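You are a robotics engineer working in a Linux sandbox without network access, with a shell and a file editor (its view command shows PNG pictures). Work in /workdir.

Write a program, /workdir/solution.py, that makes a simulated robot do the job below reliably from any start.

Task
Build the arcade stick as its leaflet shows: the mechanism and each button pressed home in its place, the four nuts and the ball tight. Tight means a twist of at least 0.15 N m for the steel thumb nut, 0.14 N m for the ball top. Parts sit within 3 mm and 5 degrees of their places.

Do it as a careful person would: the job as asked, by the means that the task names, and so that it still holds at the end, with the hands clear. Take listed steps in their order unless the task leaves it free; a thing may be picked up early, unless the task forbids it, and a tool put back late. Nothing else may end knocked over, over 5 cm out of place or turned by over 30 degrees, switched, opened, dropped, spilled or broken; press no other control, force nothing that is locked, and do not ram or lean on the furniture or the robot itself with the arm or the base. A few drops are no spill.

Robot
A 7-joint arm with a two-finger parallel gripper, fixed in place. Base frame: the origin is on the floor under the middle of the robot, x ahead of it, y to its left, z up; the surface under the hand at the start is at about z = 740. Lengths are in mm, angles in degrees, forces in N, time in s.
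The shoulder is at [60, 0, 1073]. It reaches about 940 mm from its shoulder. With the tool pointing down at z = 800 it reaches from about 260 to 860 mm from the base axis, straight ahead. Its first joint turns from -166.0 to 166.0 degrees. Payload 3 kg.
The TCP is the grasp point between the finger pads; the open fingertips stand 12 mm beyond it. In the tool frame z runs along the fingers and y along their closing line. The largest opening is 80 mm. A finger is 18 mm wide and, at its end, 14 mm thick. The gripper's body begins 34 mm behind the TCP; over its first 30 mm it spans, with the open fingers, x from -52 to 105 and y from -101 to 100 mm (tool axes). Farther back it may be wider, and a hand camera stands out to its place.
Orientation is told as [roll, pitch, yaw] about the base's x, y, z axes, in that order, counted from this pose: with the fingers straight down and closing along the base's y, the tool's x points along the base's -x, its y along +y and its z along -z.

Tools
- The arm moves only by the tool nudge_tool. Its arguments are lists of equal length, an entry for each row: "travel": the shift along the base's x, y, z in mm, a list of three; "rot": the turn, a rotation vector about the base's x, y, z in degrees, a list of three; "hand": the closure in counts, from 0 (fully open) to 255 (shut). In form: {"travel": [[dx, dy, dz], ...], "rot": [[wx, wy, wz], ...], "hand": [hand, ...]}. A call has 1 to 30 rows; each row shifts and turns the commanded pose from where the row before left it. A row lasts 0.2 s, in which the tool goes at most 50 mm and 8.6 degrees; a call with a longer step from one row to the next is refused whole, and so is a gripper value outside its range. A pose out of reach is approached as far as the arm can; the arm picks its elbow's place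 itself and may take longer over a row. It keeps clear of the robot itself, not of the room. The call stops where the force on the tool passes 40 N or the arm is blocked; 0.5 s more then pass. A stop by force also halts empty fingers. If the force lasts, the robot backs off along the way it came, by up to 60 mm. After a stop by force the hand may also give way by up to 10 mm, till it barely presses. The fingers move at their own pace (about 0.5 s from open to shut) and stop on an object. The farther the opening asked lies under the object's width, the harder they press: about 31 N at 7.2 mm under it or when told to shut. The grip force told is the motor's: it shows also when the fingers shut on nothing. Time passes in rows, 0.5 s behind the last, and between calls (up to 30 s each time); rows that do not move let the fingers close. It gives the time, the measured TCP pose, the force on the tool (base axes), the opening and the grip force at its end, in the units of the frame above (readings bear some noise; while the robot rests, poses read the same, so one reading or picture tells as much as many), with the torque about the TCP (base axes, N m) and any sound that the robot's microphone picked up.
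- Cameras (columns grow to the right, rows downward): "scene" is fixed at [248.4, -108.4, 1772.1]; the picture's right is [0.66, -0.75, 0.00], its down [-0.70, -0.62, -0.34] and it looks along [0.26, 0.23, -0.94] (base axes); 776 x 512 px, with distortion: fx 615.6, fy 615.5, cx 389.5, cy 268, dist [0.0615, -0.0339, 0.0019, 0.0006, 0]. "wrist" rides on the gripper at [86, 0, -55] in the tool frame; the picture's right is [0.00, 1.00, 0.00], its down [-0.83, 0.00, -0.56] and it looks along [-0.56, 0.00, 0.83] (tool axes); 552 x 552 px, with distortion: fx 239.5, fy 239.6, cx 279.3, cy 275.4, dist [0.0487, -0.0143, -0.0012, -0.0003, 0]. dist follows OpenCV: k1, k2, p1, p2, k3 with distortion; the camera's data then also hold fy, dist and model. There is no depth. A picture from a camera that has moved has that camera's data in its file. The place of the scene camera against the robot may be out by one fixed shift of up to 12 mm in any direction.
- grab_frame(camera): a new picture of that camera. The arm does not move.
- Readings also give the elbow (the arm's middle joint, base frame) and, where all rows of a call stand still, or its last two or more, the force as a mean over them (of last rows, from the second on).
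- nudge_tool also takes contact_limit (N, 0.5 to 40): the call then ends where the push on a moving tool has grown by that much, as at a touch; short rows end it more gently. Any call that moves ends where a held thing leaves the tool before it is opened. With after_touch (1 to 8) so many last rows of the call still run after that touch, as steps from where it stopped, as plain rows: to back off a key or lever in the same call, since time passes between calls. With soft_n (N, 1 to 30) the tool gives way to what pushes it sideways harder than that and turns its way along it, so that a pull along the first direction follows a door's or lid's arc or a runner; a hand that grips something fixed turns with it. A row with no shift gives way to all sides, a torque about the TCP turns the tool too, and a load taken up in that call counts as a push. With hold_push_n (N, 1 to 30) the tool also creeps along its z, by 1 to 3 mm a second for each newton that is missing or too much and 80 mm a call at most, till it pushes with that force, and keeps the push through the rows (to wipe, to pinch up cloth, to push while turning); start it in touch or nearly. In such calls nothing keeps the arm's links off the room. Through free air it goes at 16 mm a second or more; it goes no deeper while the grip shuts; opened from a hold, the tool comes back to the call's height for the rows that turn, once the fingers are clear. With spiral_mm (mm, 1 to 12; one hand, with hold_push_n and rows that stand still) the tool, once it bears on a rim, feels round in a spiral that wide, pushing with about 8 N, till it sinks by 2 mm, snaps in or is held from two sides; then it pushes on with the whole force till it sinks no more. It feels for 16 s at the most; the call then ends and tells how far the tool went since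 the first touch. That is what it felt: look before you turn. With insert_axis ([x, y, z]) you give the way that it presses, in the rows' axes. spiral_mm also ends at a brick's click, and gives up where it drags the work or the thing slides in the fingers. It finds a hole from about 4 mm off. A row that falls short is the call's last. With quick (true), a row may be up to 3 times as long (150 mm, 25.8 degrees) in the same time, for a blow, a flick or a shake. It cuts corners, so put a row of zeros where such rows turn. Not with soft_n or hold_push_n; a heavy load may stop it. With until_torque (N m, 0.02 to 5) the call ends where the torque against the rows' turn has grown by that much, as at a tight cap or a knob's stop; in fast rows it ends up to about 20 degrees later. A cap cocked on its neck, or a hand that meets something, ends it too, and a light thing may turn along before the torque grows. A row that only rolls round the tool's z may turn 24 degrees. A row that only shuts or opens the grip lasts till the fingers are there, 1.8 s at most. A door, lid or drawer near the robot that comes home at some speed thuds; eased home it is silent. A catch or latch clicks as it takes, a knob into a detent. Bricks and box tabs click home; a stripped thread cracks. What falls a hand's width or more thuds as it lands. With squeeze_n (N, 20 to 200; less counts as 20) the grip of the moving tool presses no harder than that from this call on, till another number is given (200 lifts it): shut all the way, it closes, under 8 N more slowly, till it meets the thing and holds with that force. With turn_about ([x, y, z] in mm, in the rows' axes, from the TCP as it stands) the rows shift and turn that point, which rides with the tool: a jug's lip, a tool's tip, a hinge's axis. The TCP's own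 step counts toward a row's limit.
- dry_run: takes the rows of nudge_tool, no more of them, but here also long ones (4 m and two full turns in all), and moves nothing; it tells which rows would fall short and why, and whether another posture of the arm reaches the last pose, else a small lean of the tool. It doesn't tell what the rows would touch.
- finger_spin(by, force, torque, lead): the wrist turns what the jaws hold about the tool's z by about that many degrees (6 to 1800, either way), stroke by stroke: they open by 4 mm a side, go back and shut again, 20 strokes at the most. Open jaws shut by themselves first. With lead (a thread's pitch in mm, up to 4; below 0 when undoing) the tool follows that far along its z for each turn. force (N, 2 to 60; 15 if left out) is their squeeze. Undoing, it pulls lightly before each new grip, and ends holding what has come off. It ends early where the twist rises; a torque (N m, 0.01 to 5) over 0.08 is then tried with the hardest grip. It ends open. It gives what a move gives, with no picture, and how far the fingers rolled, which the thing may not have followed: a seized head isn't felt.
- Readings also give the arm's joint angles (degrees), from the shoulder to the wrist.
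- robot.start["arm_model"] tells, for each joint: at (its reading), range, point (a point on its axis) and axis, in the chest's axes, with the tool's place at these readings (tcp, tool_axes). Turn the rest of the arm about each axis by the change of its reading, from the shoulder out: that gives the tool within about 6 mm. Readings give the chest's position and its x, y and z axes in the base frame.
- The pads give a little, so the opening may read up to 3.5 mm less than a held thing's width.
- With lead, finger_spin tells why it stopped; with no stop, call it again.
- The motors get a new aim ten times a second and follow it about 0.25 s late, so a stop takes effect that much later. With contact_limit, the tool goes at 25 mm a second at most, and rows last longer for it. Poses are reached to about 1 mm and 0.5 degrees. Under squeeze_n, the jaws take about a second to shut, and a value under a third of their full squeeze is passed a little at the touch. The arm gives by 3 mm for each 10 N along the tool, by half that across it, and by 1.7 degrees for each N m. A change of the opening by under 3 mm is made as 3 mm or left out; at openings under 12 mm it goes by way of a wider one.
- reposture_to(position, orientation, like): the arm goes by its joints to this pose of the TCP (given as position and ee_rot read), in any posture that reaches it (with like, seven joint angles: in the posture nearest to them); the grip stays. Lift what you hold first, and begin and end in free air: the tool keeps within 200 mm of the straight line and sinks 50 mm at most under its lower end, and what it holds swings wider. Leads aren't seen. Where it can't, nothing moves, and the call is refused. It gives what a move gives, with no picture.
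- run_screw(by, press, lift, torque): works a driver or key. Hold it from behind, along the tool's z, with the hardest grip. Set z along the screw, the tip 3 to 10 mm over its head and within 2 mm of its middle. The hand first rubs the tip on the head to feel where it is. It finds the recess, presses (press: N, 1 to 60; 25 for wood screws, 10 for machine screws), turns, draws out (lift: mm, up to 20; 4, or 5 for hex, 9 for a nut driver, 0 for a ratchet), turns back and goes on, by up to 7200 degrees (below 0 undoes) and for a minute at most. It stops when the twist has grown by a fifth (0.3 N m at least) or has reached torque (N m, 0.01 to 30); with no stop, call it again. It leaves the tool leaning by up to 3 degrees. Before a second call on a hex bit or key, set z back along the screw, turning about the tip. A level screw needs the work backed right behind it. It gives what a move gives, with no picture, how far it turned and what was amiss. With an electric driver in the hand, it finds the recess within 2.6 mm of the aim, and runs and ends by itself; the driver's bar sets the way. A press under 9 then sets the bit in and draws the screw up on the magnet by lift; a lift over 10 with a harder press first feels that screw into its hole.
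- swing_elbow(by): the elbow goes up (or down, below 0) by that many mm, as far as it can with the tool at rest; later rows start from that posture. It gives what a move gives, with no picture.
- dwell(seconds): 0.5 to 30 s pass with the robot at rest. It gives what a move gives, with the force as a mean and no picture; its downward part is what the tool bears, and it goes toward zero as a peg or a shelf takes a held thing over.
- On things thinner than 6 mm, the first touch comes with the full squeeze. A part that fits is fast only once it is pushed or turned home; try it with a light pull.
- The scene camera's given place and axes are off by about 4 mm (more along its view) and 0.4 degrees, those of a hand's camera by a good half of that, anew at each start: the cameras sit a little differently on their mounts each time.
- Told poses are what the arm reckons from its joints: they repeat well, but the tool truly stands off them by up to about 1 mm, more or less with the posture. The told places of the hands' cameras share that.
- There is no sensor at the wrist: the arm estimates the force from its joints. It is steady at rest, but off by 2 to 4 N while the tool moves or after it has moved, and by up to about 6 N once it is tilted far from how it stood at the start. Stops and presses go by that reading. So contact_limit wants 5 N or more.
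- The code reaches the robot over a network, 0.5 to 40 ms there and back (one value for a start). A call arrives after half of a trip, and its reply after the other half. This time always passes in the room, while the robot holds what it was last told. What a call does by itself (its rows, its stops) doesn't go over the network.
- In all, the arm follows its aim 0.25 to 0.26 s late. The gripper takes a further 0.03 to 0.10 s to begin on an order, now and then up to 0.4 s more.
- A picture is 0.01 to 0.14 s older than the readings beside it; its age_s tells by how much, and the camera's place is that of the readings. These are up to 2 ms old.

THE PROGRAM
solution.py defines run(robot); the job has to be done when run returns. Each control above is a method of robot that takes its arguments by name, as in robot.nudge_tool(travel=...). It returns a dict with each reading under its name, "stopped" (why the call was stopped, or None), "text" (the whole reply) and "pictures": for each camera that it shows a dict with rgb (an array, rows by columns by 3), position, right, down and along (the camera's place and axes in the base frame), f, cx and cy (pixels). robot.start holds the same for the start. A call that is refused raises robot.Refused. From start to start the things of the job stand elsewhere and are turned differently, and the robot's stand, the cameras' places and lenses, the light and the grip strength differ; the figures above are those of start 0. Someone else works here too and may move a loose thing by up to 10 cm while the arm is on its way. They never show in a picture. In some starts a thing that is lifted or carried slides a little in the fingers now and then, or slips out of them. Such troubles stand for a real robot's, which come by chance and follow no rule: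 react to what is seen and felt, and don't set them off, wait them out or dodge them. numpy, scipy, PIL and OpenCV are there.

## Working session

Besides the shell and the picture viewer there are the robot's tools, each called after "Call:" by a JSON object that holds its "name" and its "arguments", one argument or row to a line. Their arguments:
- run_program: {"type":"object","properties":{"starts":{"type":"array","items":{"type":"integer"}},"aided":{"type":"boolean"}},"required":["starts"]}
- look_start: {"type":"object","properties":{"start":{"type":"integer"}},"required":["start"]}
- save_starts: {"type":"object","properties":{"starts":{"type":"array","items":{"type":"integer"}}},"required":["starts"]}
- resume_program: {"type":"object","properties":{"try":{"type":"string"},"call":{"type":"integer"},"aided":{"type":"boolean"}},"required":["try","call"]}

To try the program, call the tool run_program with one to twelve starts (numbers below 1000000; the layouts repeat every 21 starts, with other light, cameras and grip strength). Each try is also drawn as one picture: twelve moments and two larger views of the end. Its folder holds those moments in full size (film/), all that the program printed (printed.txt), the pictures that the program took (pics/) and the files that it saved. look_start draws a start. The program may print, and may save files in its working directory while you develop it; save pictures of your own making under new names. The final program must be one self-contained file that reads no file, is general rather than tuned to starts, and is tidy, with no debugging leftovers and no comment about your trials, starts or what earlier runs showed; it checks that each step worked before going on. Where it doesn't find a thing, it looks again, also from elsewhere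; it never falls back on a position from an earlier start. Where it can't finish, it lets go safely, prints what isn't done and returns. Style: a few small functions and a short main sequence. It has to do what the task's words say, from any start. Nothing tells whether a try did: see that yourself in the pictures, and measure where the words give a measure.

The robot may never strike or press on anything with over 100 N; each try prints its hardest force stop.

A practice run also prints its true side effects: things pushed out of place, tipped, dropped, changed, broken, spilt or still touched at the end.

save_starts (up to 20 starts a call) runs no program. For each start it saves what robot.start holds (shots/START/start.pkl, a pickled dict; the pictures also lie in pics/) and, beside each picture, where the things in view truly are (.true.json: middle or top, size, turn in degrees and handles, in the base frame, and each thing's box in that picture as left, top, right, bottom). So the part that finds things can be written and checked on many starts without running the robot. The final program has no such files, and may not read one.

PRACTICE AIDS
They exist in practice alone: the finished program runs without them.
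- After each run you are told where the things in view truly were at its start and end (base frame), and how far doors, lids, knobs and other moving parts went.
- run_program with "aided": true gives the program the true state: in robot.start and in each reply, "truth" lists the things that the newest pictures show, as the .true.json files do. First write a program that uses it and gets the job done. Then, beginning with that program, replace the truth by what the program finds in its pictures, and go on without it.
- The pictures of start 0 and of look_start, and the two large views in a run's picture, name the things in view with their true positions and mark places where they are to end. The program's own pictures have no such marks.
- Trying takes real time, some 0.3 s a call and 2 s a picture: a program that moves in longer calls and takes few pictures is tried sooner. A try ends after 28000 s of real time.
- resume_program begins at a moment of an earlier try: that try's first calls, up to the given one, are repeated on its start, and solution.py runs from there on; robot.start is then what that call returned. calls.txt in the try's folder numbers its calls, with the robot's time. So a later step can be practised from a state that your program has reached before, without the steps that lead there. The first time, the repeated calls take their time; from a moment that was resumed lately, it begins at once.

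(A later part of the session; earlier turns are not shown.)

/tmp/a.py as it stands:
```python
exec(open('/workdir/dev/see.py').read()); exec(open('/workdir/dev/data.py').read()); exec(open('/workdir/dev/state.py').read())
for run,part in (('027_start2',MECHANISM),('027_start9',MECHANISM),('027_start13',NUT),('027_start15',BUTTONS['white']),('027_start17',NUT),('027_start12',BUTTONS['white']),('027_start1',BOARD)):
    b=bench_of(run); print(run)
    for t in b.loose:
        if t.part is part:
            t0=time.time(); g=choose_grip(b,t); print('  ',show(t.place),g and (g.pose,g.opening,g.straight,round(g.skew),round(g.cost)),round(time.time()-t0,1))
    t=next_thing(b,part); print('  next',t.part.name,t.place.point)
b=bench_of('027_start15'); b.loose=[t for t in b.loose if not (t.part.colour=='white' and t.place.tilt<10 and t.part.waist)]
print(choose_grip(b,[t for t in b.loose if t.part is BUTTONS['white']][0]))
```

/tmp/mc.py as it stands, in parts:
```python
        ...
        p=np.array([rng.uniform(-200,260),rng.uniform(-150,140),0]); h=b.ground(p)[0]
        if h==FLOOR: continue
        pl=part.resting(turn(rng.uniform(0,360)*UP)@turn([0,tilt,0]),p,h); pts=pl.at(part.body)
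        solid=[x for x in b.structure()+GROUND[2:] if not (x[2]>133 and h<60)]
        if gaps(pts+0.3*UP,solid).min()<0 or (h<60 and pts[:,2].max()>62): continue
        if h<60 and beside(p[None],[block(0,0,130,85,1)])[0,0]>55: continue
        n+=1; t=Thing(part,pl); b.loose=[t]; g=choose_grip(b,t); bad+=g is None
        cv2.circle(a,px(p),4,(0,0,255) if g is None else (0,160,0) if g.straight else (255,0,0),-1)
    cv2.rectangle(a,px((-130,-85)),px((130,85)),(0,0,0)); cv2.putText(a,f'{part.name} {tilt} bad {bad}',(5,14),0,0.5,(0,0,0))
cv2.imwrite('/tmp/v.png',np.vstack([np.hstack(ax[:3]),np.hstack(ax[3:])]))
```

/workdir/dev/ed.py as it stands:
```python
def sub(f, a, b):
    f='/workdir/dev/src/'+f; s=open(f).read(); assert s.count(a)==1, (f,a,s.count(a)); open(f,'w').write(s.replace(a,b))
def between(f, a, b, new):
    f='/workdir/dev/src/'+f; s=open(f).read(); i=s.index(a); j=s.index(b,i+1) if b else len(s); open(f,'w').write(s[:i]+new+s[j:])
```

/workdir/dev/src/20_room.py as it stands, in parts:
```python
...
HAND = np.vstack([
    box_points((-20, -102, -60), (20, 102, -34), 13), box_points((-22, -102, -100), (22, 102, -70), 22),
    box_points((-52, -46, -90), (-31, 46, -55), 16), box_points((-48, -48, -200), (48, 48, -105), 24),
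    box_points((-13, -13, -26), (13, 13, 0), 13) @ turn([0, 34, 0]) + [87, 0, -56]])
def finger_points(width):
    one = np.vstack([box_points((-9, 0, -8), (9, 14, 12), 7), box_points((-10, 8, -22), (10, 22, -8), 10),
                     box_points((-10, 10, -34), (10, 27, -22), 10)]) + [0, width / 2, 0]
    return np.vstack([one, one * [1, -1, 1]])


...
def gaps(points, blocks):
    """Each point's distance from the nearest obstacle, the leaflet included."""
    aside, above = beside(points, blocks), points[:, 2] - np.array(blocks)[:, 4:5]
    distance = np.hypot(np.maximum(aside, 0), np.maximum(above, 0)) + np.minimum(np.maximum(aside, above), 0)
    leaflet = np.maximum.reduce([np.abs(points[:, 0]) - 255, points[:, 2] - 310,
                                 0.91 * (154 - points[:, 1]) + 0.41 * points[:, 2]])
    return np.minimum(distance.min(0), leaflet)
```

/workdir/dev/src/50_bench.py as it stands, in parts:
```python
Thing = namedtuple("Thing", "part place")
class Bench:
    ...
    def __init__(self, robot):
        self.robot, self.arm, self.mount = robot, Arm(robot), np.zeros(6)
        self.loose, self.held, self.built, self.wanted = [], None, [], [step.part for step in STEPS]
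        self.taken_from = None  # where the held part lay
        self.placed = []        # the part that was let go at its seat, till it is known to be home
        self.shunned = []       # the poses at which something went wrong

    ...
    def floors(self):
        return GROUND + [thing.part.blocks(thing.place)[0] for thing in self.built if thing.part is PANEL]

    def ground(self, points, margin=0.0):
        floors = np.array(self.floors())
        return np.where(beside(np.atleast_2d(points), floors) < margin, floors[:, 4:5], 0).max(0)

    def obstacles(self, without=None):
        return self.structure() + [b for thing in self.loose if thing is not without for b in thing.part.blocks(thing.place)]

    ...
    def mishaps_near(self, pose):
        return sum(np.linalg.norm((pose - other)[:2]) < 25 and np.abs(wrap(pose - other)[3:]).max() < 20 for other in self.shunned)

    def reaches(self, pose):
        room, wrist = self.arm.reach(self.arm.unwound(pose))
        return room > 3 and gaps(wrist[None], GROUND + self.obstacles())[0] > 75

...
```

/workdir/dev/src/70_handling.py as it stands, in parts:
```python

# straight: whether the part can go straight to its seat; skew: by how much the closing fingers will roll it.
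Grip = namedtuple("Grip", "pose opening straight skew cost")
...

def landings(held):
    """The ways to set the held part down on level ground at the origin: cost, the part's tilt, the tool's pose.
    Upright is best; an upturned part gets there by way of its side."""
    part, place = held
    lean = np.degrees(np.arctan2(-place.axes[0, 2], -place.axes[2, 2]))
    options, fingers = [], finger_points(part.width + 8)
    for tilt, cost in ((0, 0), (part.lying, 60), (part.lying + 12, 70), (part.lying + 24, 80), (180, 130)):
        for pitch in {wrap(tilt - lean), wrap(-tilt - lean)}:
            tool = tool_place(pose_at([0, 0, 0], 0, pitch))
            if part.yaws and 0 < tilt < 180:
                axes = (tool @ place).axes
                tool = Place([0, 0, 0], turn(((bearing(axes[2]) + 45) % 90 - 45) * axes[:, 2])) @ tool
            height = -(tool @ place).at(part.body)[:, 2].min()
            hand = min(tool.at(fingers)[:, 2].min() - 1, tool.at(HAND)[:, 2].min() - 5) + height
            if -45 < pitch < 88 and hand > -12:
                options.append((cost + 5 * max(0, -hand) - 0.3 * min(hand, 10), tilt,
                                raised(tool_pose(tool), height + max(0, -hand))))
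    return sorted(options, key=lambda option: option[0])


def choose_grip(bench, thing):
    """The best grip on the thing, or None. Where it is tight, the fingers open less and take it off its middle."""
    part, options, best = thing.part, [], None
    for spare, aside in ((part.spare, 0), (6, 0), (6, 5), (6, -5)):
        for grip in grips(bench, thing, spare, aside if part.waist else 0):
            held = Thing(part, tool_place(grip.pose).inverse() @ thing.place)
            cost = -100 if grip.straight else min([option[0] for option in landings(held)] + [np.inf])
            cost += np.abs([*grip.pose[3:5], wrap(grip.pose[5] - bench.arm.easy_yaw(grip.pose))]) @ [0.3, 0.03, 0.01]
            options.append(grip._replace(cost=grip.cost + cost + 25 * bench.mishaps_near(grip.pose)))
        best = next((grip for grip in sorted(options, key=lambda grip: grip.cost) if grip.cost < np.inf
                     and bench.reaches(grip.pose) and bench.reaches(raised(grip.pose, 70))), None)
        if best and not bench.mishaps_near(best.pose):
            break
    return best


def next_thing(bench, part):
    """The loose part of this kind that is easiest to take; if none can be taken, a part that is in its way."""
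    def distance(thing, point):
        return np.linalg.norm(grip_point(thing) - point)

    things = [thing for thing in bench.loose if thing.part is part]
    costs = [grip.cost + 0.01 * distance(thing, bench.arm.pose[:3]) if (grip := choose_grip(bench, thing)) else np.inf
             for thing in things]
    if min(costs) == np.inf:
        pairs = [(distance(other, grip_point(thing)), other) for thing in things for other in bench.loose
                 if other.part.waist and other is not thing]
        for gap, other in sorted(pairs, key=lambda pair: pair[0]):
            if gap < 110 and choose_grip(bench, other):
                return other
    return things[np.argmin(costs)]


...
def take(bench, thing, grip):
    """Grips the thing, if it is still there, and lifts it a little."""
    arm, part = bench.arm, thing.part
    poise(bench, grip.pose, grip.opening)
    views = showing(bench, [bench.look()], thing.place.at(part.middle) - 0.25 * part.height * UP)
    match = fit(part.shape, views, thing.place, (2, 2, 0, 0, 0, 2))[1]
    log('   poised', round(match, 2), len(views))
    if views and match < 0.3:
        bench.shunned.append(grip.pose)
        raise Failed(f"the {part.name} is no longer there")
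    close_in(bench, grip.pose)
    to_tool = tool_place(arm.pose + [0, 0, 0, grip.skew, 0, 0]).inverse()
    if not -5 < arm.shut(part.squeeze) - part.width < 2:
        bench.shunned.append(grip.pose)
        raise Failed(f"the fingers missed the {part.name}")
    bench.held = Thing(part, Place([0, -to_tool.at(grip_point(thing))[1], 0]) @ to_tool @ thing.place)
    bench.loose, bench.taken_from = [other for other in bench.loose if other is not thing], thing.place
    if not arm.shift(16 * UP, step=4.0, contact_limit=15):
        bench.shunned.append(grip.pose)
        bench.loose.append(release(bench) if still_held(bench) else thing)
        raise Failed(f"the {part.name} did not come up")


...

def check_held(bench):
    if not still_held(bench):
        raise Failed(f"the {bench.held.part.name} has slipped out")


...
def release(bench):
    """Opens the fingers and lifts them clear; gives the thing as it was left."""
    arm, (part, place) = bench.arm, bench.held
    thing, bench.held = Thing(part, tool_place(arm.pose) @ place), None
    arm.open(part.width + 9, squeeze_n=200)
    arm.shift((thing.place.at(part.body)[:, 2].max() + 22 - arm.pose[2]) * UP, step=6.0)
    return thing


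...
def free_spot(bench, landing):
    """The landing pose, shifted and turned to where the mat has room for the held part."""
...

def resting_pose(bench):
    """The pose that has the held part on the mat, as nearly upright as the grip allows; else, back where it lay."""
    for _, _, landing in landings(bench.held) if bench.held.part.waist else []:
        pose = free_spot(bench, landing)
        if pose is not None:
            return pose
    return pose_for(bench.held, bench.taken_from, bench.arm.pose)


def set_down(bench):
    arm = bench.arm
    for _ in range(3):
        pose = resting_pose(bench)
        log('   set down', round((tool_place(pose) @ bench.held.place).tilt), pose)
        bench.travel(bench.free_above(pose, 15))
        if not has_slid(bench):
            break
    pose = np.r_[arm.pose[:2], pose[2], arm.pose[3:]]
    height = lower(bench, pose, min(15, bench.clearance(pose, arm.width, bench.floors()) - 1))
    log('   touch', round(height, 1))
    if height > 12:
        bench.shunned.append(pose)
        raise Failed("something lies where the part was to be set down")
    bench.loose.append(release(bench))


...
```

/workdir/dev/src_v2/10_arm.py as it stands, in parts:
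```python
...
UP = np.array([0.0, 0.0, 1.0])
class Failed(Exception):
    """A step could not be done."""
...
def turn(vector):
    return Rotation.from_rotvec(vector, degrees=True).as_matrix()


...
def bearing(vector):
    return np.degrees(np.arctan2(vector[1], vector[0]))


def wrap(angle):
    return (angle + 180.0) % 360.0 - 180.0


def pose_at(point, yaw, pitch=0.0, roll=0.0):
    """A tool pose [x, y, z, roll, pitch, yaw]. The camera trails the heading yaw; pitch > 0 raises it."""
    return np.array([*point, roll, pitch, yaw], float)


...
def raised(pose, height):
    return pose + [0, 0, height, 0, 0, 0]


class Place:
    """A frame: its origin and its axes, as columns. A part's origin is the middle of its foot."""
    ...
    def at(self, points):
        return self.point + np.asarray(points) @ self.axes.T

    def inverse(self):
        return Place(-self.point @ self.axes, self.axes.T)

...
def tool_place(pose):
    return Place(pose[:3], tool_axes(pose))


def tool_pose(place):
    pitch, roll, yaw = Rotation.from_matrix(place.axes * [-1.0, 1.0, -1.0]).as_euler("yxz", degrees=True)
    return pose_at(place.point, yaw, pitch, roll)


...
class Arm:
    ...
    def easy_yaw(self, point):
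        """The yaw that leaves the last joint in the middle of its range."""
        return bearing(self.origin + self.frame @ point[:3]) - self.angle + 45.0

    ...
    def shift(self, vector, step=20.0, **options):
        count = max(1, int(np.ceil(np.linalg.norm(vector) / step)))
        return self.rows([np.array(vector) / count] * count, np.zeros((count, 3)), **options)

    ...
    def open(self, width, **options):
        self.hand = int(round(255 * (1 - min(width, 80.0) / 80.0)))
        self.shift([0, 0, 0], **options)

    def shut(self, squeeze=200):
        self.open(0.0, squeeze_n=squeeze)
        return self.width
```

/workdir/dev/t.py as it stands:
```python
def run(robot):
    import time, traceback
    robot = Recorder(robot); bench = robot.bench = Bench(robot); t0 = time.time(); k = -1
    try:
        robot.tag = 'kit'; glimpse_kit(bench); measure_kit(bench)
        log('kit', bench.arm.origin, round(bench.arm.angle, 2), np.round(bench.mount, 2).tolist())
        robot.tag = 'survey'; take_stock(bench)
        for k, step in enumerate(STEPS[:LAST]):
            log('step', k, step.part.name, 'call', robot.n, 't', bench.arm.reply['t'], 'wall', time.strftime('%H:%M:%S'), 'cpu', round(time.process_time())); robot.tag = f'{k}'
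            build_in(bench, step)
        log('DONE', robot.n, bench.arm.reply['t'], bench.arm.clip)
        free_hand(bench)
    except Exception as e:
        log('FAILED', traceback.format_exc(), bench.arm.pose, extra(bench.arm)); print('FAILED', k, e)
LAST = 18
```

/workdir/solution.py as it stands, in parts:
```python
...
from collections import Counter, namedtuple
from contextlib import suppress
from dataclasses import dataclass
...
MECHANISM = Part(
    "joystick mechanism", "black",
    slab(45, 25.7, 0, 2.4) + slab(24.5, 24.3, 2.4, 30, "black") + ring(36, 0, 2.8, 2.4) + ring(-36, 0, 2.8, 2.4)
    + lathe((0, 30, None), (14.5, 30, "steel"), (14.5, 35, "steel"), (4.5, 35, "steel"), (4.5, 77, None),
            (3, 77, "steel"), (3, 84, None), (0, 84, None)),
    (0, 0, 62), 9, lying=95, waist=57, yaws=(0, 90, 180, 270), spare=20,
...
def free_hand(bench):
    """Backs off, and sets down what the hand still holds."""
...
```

View /tmp/v.png

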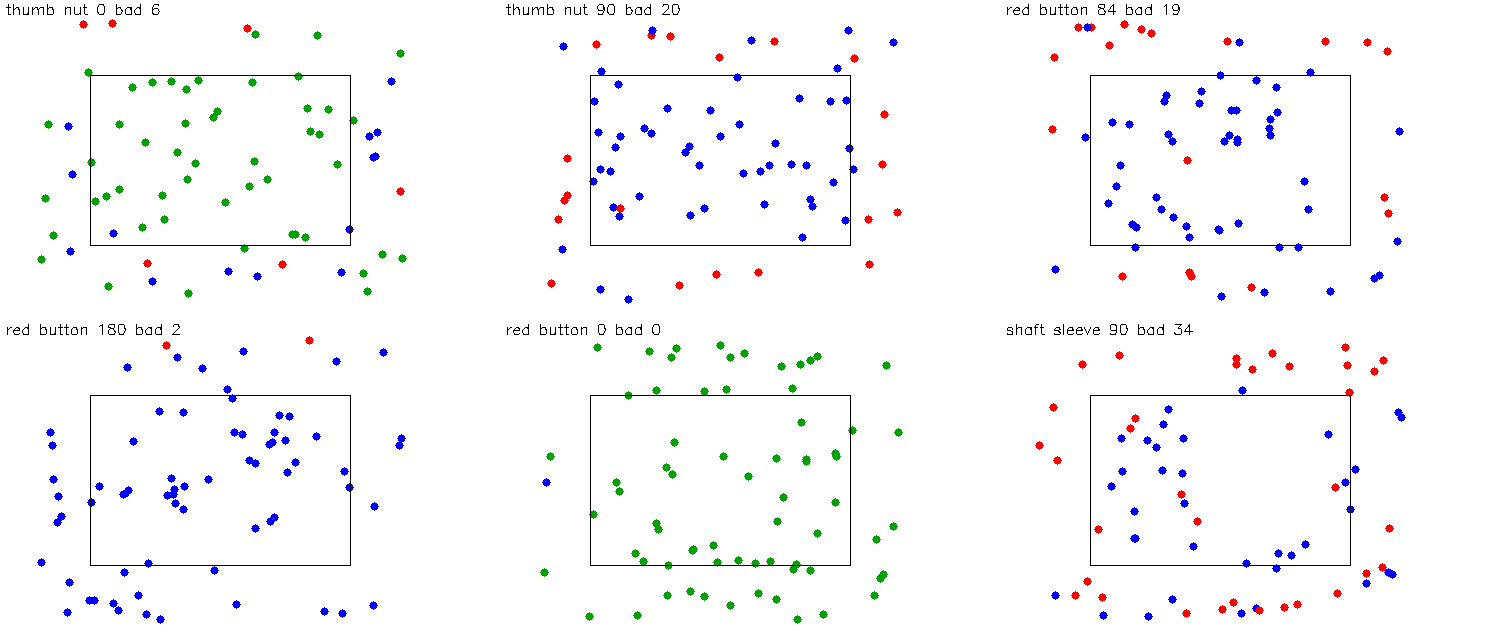

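```bash
cd /workdir && grep -h "left the tool" runs/02*/calls.log | sed -e 's/{.*}//' | cut -c1-90; cat > /tmp/edit3.py <<'EOF'
exec(open('/workdir/dev/ed.py').read())
between('70_handling.py','# straight: whether','def landings(','''# square: the fingers close squarely on the part, and roll it by the skew as they do; straight: it can go to its seat so.
Grip = namedtuple("Grip", "pose opening square straight skew cost", defaults=[False, False, 0.0, 0.0])
LEANS = (0, 12, -12, 24, -24, 36, -32)


def grip_point(thing):
    return thing.place.at(thing.part.grip if thing.place.tilt < 25 else [0, 0, thing.part.waist or 0])


def square_grips(thing, spare):
    part, place = thing
    axis, upright = place.axes[:, 2], place.tilt < 25
    pitches = (0,) if part.waist is None else LEANS if upright else range(-32, 61, 4)
    if 25 <= place.tilt <= 155:
        turns, yaws = [roll * axis for roll in (0, -8, 8, -16, 16)], bearing(axis) + np.array([0, 180])
    else:
        turns = [np.degrees(np.cross(UP, axis)) * np.sign(axis[2])]
        yaws = place.yaw + np.array(part.yaws) if part.yaws else range(0, 360, 15)
    for vector, yaw, pitch in product(turns, yaws, pitches):
        pose = tool_pose(Place(grip_point(thing), turn(vector)) @ tool_place(pose_at([0, 0, 0], yaw, pitch)))
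        for skew in (0, pose[3]) if place.tilt > 4 and len(turns) == 1 else (0,):
            yield Grip(pose - [0, 0, 0, skew, 0, 0], part.width + spare, True, upright and not pitch, skew, 0.2 * abs(skew))


def rough_grips(thing):
    """Grips from any side and off the middle, good enough to move a part out into the open."""
    for yaw, pitch, aside in product(range(0, 360, 15), LEANS, (0, 6, -6)) if thing.part.waist else ():
        tool = tool_place(pose_at(grip_point(thing), yaw, pitch)) @ Place([aside, 0, 0])
        x, y, _ = (tool.inverse() @ thing.place).at(thing.part.body).T
        low, high = np.percentile(y[np.abs(x) < 12], [0, 100])
        if high - low < 50:
            yield Grip(tool_pose(tool @ Place([0, (low + high) / 2, 0])), high - low + 7, cost=abs(aside))


def with_room(bench, thing, grips):
    """Those of the grips that leave the fingers and the hand room, each raised clear of the ground."""
    part, others = thing.part, bench.obstacles(thing)
    blocks, top = bench.floors() + others + part.blocks(thing.place), thing.place.at(part.body)[:, 2].max()
    for grip in grips:
        fingers = tool_place(grip.pose).at(np.vstack([finger_points(grip.opening), finger_points(min(grip.opening, part.width))]))
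        rise = max(0.0, (bench.ground(fingers, 2.5) - fingers[:, 2]).max() + min(2.0, part.height - 2))
        pose = raised(grip.pose, rise)
        if rise < 10.5 and pose[2] < top + 10.5:
            room = min(gaps(fingers + rise * UP, others).min(), gaps(tool_place(pose).at(HAND), blocks).min() - 2.5)
            if room > 1.5:
                yield grip._replace(pose=pose, cost=grip.cost + 0.5 * rise - 0.5 * min(room, 12))


''')
sub('70_handling.py','''    options, fingers = [], finger_points(part.width + 8)
    for tilt, cost in''','''    options, fingers = [], finger_points(part.width + 8)
    if abs(place.axes[1, 2]) > 0.15 or part.waist is None:
        return []
    for tilt, cost in''')
between('70_handling.py','def choose_grip(','def next_thing(','''def choose_grip(bench, thing):
    """The best grip on the thing, or None. Where it is tight, the fingers open less, or take it anyhow."""
    options, best = [], None
    for tier, grips in enumerate((square_grips(thing, thing.part.spare), square_grips(thing, 6), rough_grips(thing))):
        for grip in with_room(bench, thing, grips):
            held = Thing(thing.part, tool_place(grip.pose).inverse() @ thing.place)
            cost = -100 if grip.straight else min([option[0] for option in landings(held)], default=150)
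            cost += np.abs([*grip.pose[3:5], wrap(grip.pose[5] - bench.arm.easy_yaw(grip.pose))]) @ [0.3, 0.03, 0.01]
            options.append(grip._replace(cost=grip.cost + cost + 20 * tier + 35 * bench.mishaps_near(grip.pose)))
        best = next((grip for grip in sorted(options, key=lambda grip: grip.cost)
                     if bench.reaches(grip.pose) and bench.reaches(raised(grip.pose, 70))), None)
        if best and not bench.mishaps_near(best.pose):
            break
    return best


''')
between('70_handling.py','    to_tool = tool_place(arm.pose + ','def check_held(','''    to_tool, width = tool_place(arm.pose + [0, 0, 0, grip.skew, 0, 0]).inverse(), arm.shut(part.squeeze)
    if not (-5 < width - part.width < 2 if grip.square else width > 0.45 * part.width):
        bench.shunned.append(grip.pose)
        raise Failed(f"the fingers missed the {part.name}")
    bench.held = Thing(part, Place([0, -to_tool.at(grip_point(thing))[1] * grip.square, 0]) @ to_tool @ thing.place)
    bench.loose, bench.taken_at = [other for other in bench.loose if other is not thing], arm.pose
    if not arm.shift(16 * UP, step=4.0, contact_limit=15):
        bench.shunned.append(grip.pose)
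        bench.loose.append(release(bench) if still_held(bench) else thing)
        raise Failed(f"the {part.name} did not come up")


def still_held(bench):
    return bench.held is not None and bench.arm.width > 0.45 * bench.held.part.width


''')
sub('70_handling.py','arm.open(part.width + 9, squeeze_n=200)','arm.open(arm.width + 10, squeeze_n=200)')
between('70_handling.py','def resting_pose(','def set_down(','''def resting_pose(bench):
    """The pose that has the held part on the mat, as nearly upright as the grip allows; else, back where it lay."""
    part, place = bench.held
    as_it_lay = bench.taken_at * [0, 0, 0, 1, 1, 0]
    as_it_lay[2] = -(tool_place(as_it_lay) @ place).at(part.body)[:, 2].min()
    for landing in [option[2] for option in landings(bench.held)] + [as_it_lay] * bool(part.waist):
        pose = free_spot(bench, landing)
        if pose is not None:
            return pose
    return bench.taken_at


''')
sub('50_bench.py',"self.taken_from = None  # where the held part lay","self.taken_at = None    # the pose at which the held part was gripped")
EOF
python3 /tmp/edit3.py && dev/build.sh && python3 /tmp/a.py && sed -i 's/^cases=.*/cases=[(NUT,0,5),(NUT,90,5),(BUTTONS["red"],84,8),(MECHANISM,95,0),(BALL,0,17),(SLEEVE,90,15)]/; s/n<70/n<45/; s/if h==FLOOR: continue/if h>60 and rng.random()<0.75: continue/; s/@turn(\[0,tilt,0\])/@turn([0,tilt,0])@turn([0,0,90])/; s/+GROUND\[2:\] if/+GROUND[2:] if/; s/(h<60 and pts\[:,2\].max()>62)/(k and h<60 and pts[:,2].max()>62) or (k and h==FLOOR)/; s/\[0,0\]>55/[0,0]>(55 if k else 90)/' /tmp/mc.py && time python3 /tmp/mc.py 1
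```

```text
107 197.8 repos 0  [ 47.4  -0.2 134.7] [0.2, 0.2, -169.4] w 0.0 F [0.6 0.6 0.9] M [-0.14, 
52 111.5 nudge 11  [-199.9 -149.8  128.3] [0.0, 34.1, 135.3] w 0.0 F [ 0.5 -0.2 -0.4] M [-
148 283.6 nudge 13  [-292.   -35.9  126.1] [-0.2, -0.1, 134.9] w 0.0 F [-1.2 -0.8  0.3] M 
701 2096.7 nudge 12  [ 94.2  58.2 128.5] [-0.1, 0.0, 106.7] w 0.0 F [ 1.1 -0.6 -0.7] M [-0
307 764.4 nudge 4  [ 111.5 -115.3   43.6] [0.2, -24.4, 45.0] w 9.0 F [-0.2 -2.1  0. ] M [0
027_start2
   [-165.18 -178.85   37.49] tilt 95.0 az 30 yaw 120.18 (array([-116.12, -150.27,   32.53,   -7.97,  -12.05, -150.48]), 29, np.False_, 0, 0) 0.5
  next joystick mechanism [-165.18 -178.85   37.49]
027_start9
   [-223.48 -151.05   37.46] tilt 95.0 az 86 yaw 175.55 (array([-219.14,  -94.43,   32.5 ,    7.97,   -8.05,  -93.68]), 29, np.False_, 0, 2) 0.4
  next joystick mechanism [-223.48 -151.05   37.46]
027_start13
   [ -46.67 -144.74   11.71] tilt 0.9 az -99 yaw -0.00 (array([ -45.27, -139.68,   29.15,    0.  ,  -24.  ,   75.  ]), np.float64(26.930118908451938), False, 0, 46) 1.6
   [ -83.72 -144.53   10.7 ] tilt 0.0 az -147 yaw 0.00 (array([ -86.72, -149.73,   25.7 ,    0.  ,    0.  , -120.  ]), np.float64(26.94407594129128), False, 0, 45) 1.7
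   [  10.17 -121.76   11.74] tilt 0.6 az -92 yaw -0.00 (array([  10.16, -121.92,   26.73,   -0.02,   -0.61,   90.  ]), 32.0, True, 0, -103) 0.1
   [  83.95 -144.69   11.63] tilt 0.5 az -80 yaw -0.00 (array([  83.98, -144.82,   26.62,    0.09,   -0.51,   90.  ]), 32.0, True, 0, -105) 0.4
  next thumb nut [  83.95 -144.69   11.63]
027_start15
   [355.4  -50.8   21.38] tilt 84.0 az 14 yaw 15.62 (array([373. , -44.8,  24.7,   0. ,   0. ,  90. ]), np.float64(42.20585697897604), False, 0, 186) 0.8
   [387.8   -8.73  12.95] tilt 1.2 az -20 yaw -0.01 (array([388.45,  -8.96,  46.94,   1.09,  -0.4 ,  90.  ]), 39.6, True, 0, -105) 0.4
  next white button [387.8   -8.73  12.95]
027_start17
   [147.02 -77.58  10.7 ] tilt 0.0 az 68 yaw -0.00 (array([152.89, -77.58,  26.31,   0.  , -12.  , 180.  ]), np.float64(26.94407594209288), False, 0, 47) 0.5
   [  67.09 -143.4     7.4 ] tilt 0.5 az -30 yaw -0.00 (array([  67.19, -143.47,   24.92,    0.33,   -0.33,  105.  ]), 32.0, True, 0, -104) 0.3
   [  17.81 -123.42   20.18] tilt 91.5 az 88 yaw -91.75 (array([  18.  , -117.92,   27.05,    0.  ,  -20.  ,   88.04]), 32.0, np.False_, 0, 58) 0.2
  next thumb nut [  67.09 -143.4     7.4 ]
027_start12
   [413.99 -58.1   23.67] tilt 84.0 az 143 yaw 142.02 (array([394.14, -43.13,  34.84,  -7.96,  47.94, 142.15]), 39.6, np.False_, 0, 5) 0.3
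  next white button [413.99 -58.1   23.67]
027_start1
   [47.31 11.58 27.06] tilt 9.9 az 128 yaw 146.94 (array([45.55, 13.82, 43.31,  0.  ,  3.26, 57.21]), 28.0, True, -9, -99) 0.0
  next encoder board [47.31 11.58 27.06]
Grip(pose=array([ 379.53,  -44.8 ,   32.97,   -7.96,    0.06, -165.19]), opening=39.6, square=True, straight=np.False_, skew=0, cost=np.float64(58.94079520209788))
real	2m5.142s
user	2m4.594s
sys	0m0.696s
```

View /tmp/v.png

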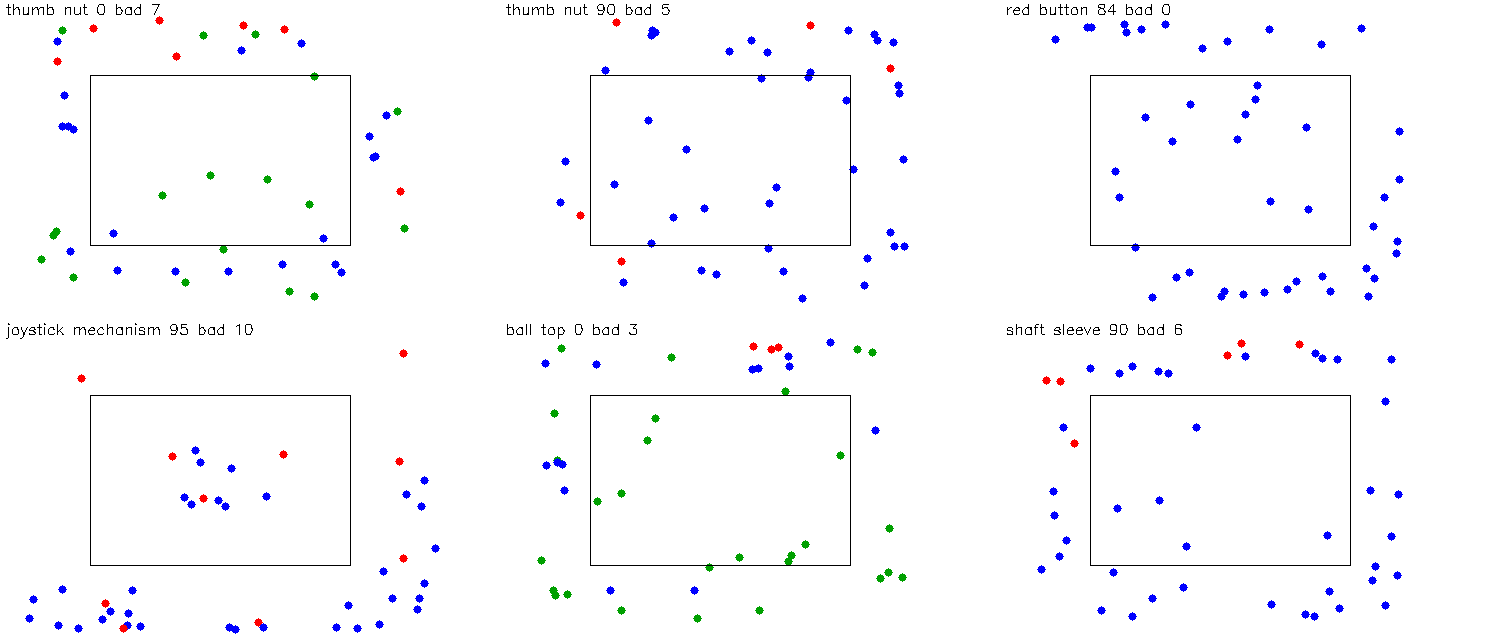

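```bash
cd /workdir && cat > /tmp/edit4.py <<'EOF'
exec(open('/workdir/dev/ed.py').read())
between('70_handling.py','def rough_grips(','def with_room(','''def rough_grips(thing):
    """Grips from any side and off the middle, good enough to move a part out into the open."""
    part, place = thing
    points = [grip_point(thing)] * bool(part.waist) + [place.at([0, 0, 18]) + 10 * UP] * (part is MECHANISM)
    for point, yaw, pitch, aside in product(points, range(0, 360, 15), LEANS, (0, 6, -6)):
        tool = tool_place(pose_at(point, yaw, pitch)) @ Place([aside, 0, 0])
        x, y, _ = (tool.inverse() @ place).at(part.body).T
        low, high = np.percentile(y[np.abs(x) < 12], [0, 100])
        if high - low < 62:
            yield Grip(tool_pose(tool @ Place([0, (low + high) / 2, 0])), high - low + 7, cost=abs(aside))


''')
sub('70_handling.py','''    return bench.held is not None and bench.arm.width > 0.45 * bench.held.part.width
''','''    arm, held = bench.arm, bench.held
    return held is not None and arm.width > 0.45 * held.part.width and "left the tool" not in (arm.reply["stopped"] or "")
''')
s=open('/workdir/dev/t.py').read()
if 'suppress' not in s:
    s=s.replace("        free_hand(bench)\n","").replace("LAST = 18","    with suppress(Failed, robot.Refused): free_hand(bench)\nLAST = 18")
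    open('/workdir/dev/t.py','w').write(s)
EOF
python3 /tmp/edit4.py && sed -i 's/^cases=.*/cases=[(MECHANISM,95,0)]*6/; s/n<45/n<12/' /tmp/mc.py && sed -i "s/^    cv2.rectangle(a/    print(bad); cv2.rectangle(a/" /tmp/mc.py && python3 /tmp/mc.py 1 | tr '\n' ' '; dev/build.sh dev/rec.py dev/t.py; python3 -m pyflakes solution.py 2>&1 | head; cat dev/t.py
```

```text
0 0 0 1 0 0 
python3.13: No module named pyflakes
def run(robot):
    import time, traceback
    robot = Recorder(robot); bench = robot.bench = Bench(robot); t0 = time.time(); k = -1
    try:
        robot.tag = 'kit'; glimpse_kit(bench); measure_kit(bench)
        log('kit', bench.arm.origin, round(bench.arm.angle, 2), np.round(bench.mount, 2).tolist())
        robot.tag = 'survey'; take_stock(bench)
        for k, step in enumerate(STEPS[:LAST]):
            log('step', k, step.part.name, 'call', robot.n, 't', bench.arm.reply['t'], 'wall', time.strftime('%H:%M:%S'), 'cpu', round(time.process_time())); robot.tag = f'{k}'
            build_in(bench, step)
        log('DONE', robot.n, bench.arm.reply['t'], bench.arm.clip)
    except Exception as e:
        log('FAILED', traceback.format_exc(), bench.arm.pose, extra(bench.arm)); print('FAILED', k, e)
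    with suppress(Failed, robot.Refused): free_hand(bench)
LAST = 18
```

```bash
cd /workdir; ls; ls dev dev/src; wc -l dev/src/*.py solution.py; python -c "import ast;ast.parse(open('solution.py').read())"; ls runs | tail -20
```

```text
__pycache__
dev
pics
runs
shots
solution.py
start0
dev:
base.py
build.sh
data.py
ed.py
exp.py
geo.py
mont.py
rec.py
see.py
slid.py
src
src_v1
src_v2
state.py
t.py
truth.py
tune.py
why.sh

dev/src:
10_arm.py
20_room.py
30_shapes.py
35_parts.py
40_sight.py
50_bench.py
60_finding.py
70_handling.py
80_job.py
99_dev.py
   244 dev/src/10_arm.py
    64 dev/src/20_room.py
   113 dev/src/30_shapes.py
   116 dev/src/35_parts.py
   144 dev/src/40_sight.py
   194 dev/src/50_bench.py
   170 dev/src/60_finding.py
   285 dev/src/70_handling.py
   211 dev/src/80_job.py
    17 dev/src/99_dev.py
  1597 solution.py
  3155 total
025_start3
025_start4
025_start5
025_start6
026_start5
027_start1
027_start10
027_start12
027_start13
027_start14
027_start15
027_start17
027_start18
027_start2
027_start7
027_start8
027_start9
028_start14
029_start14
030_start14
```

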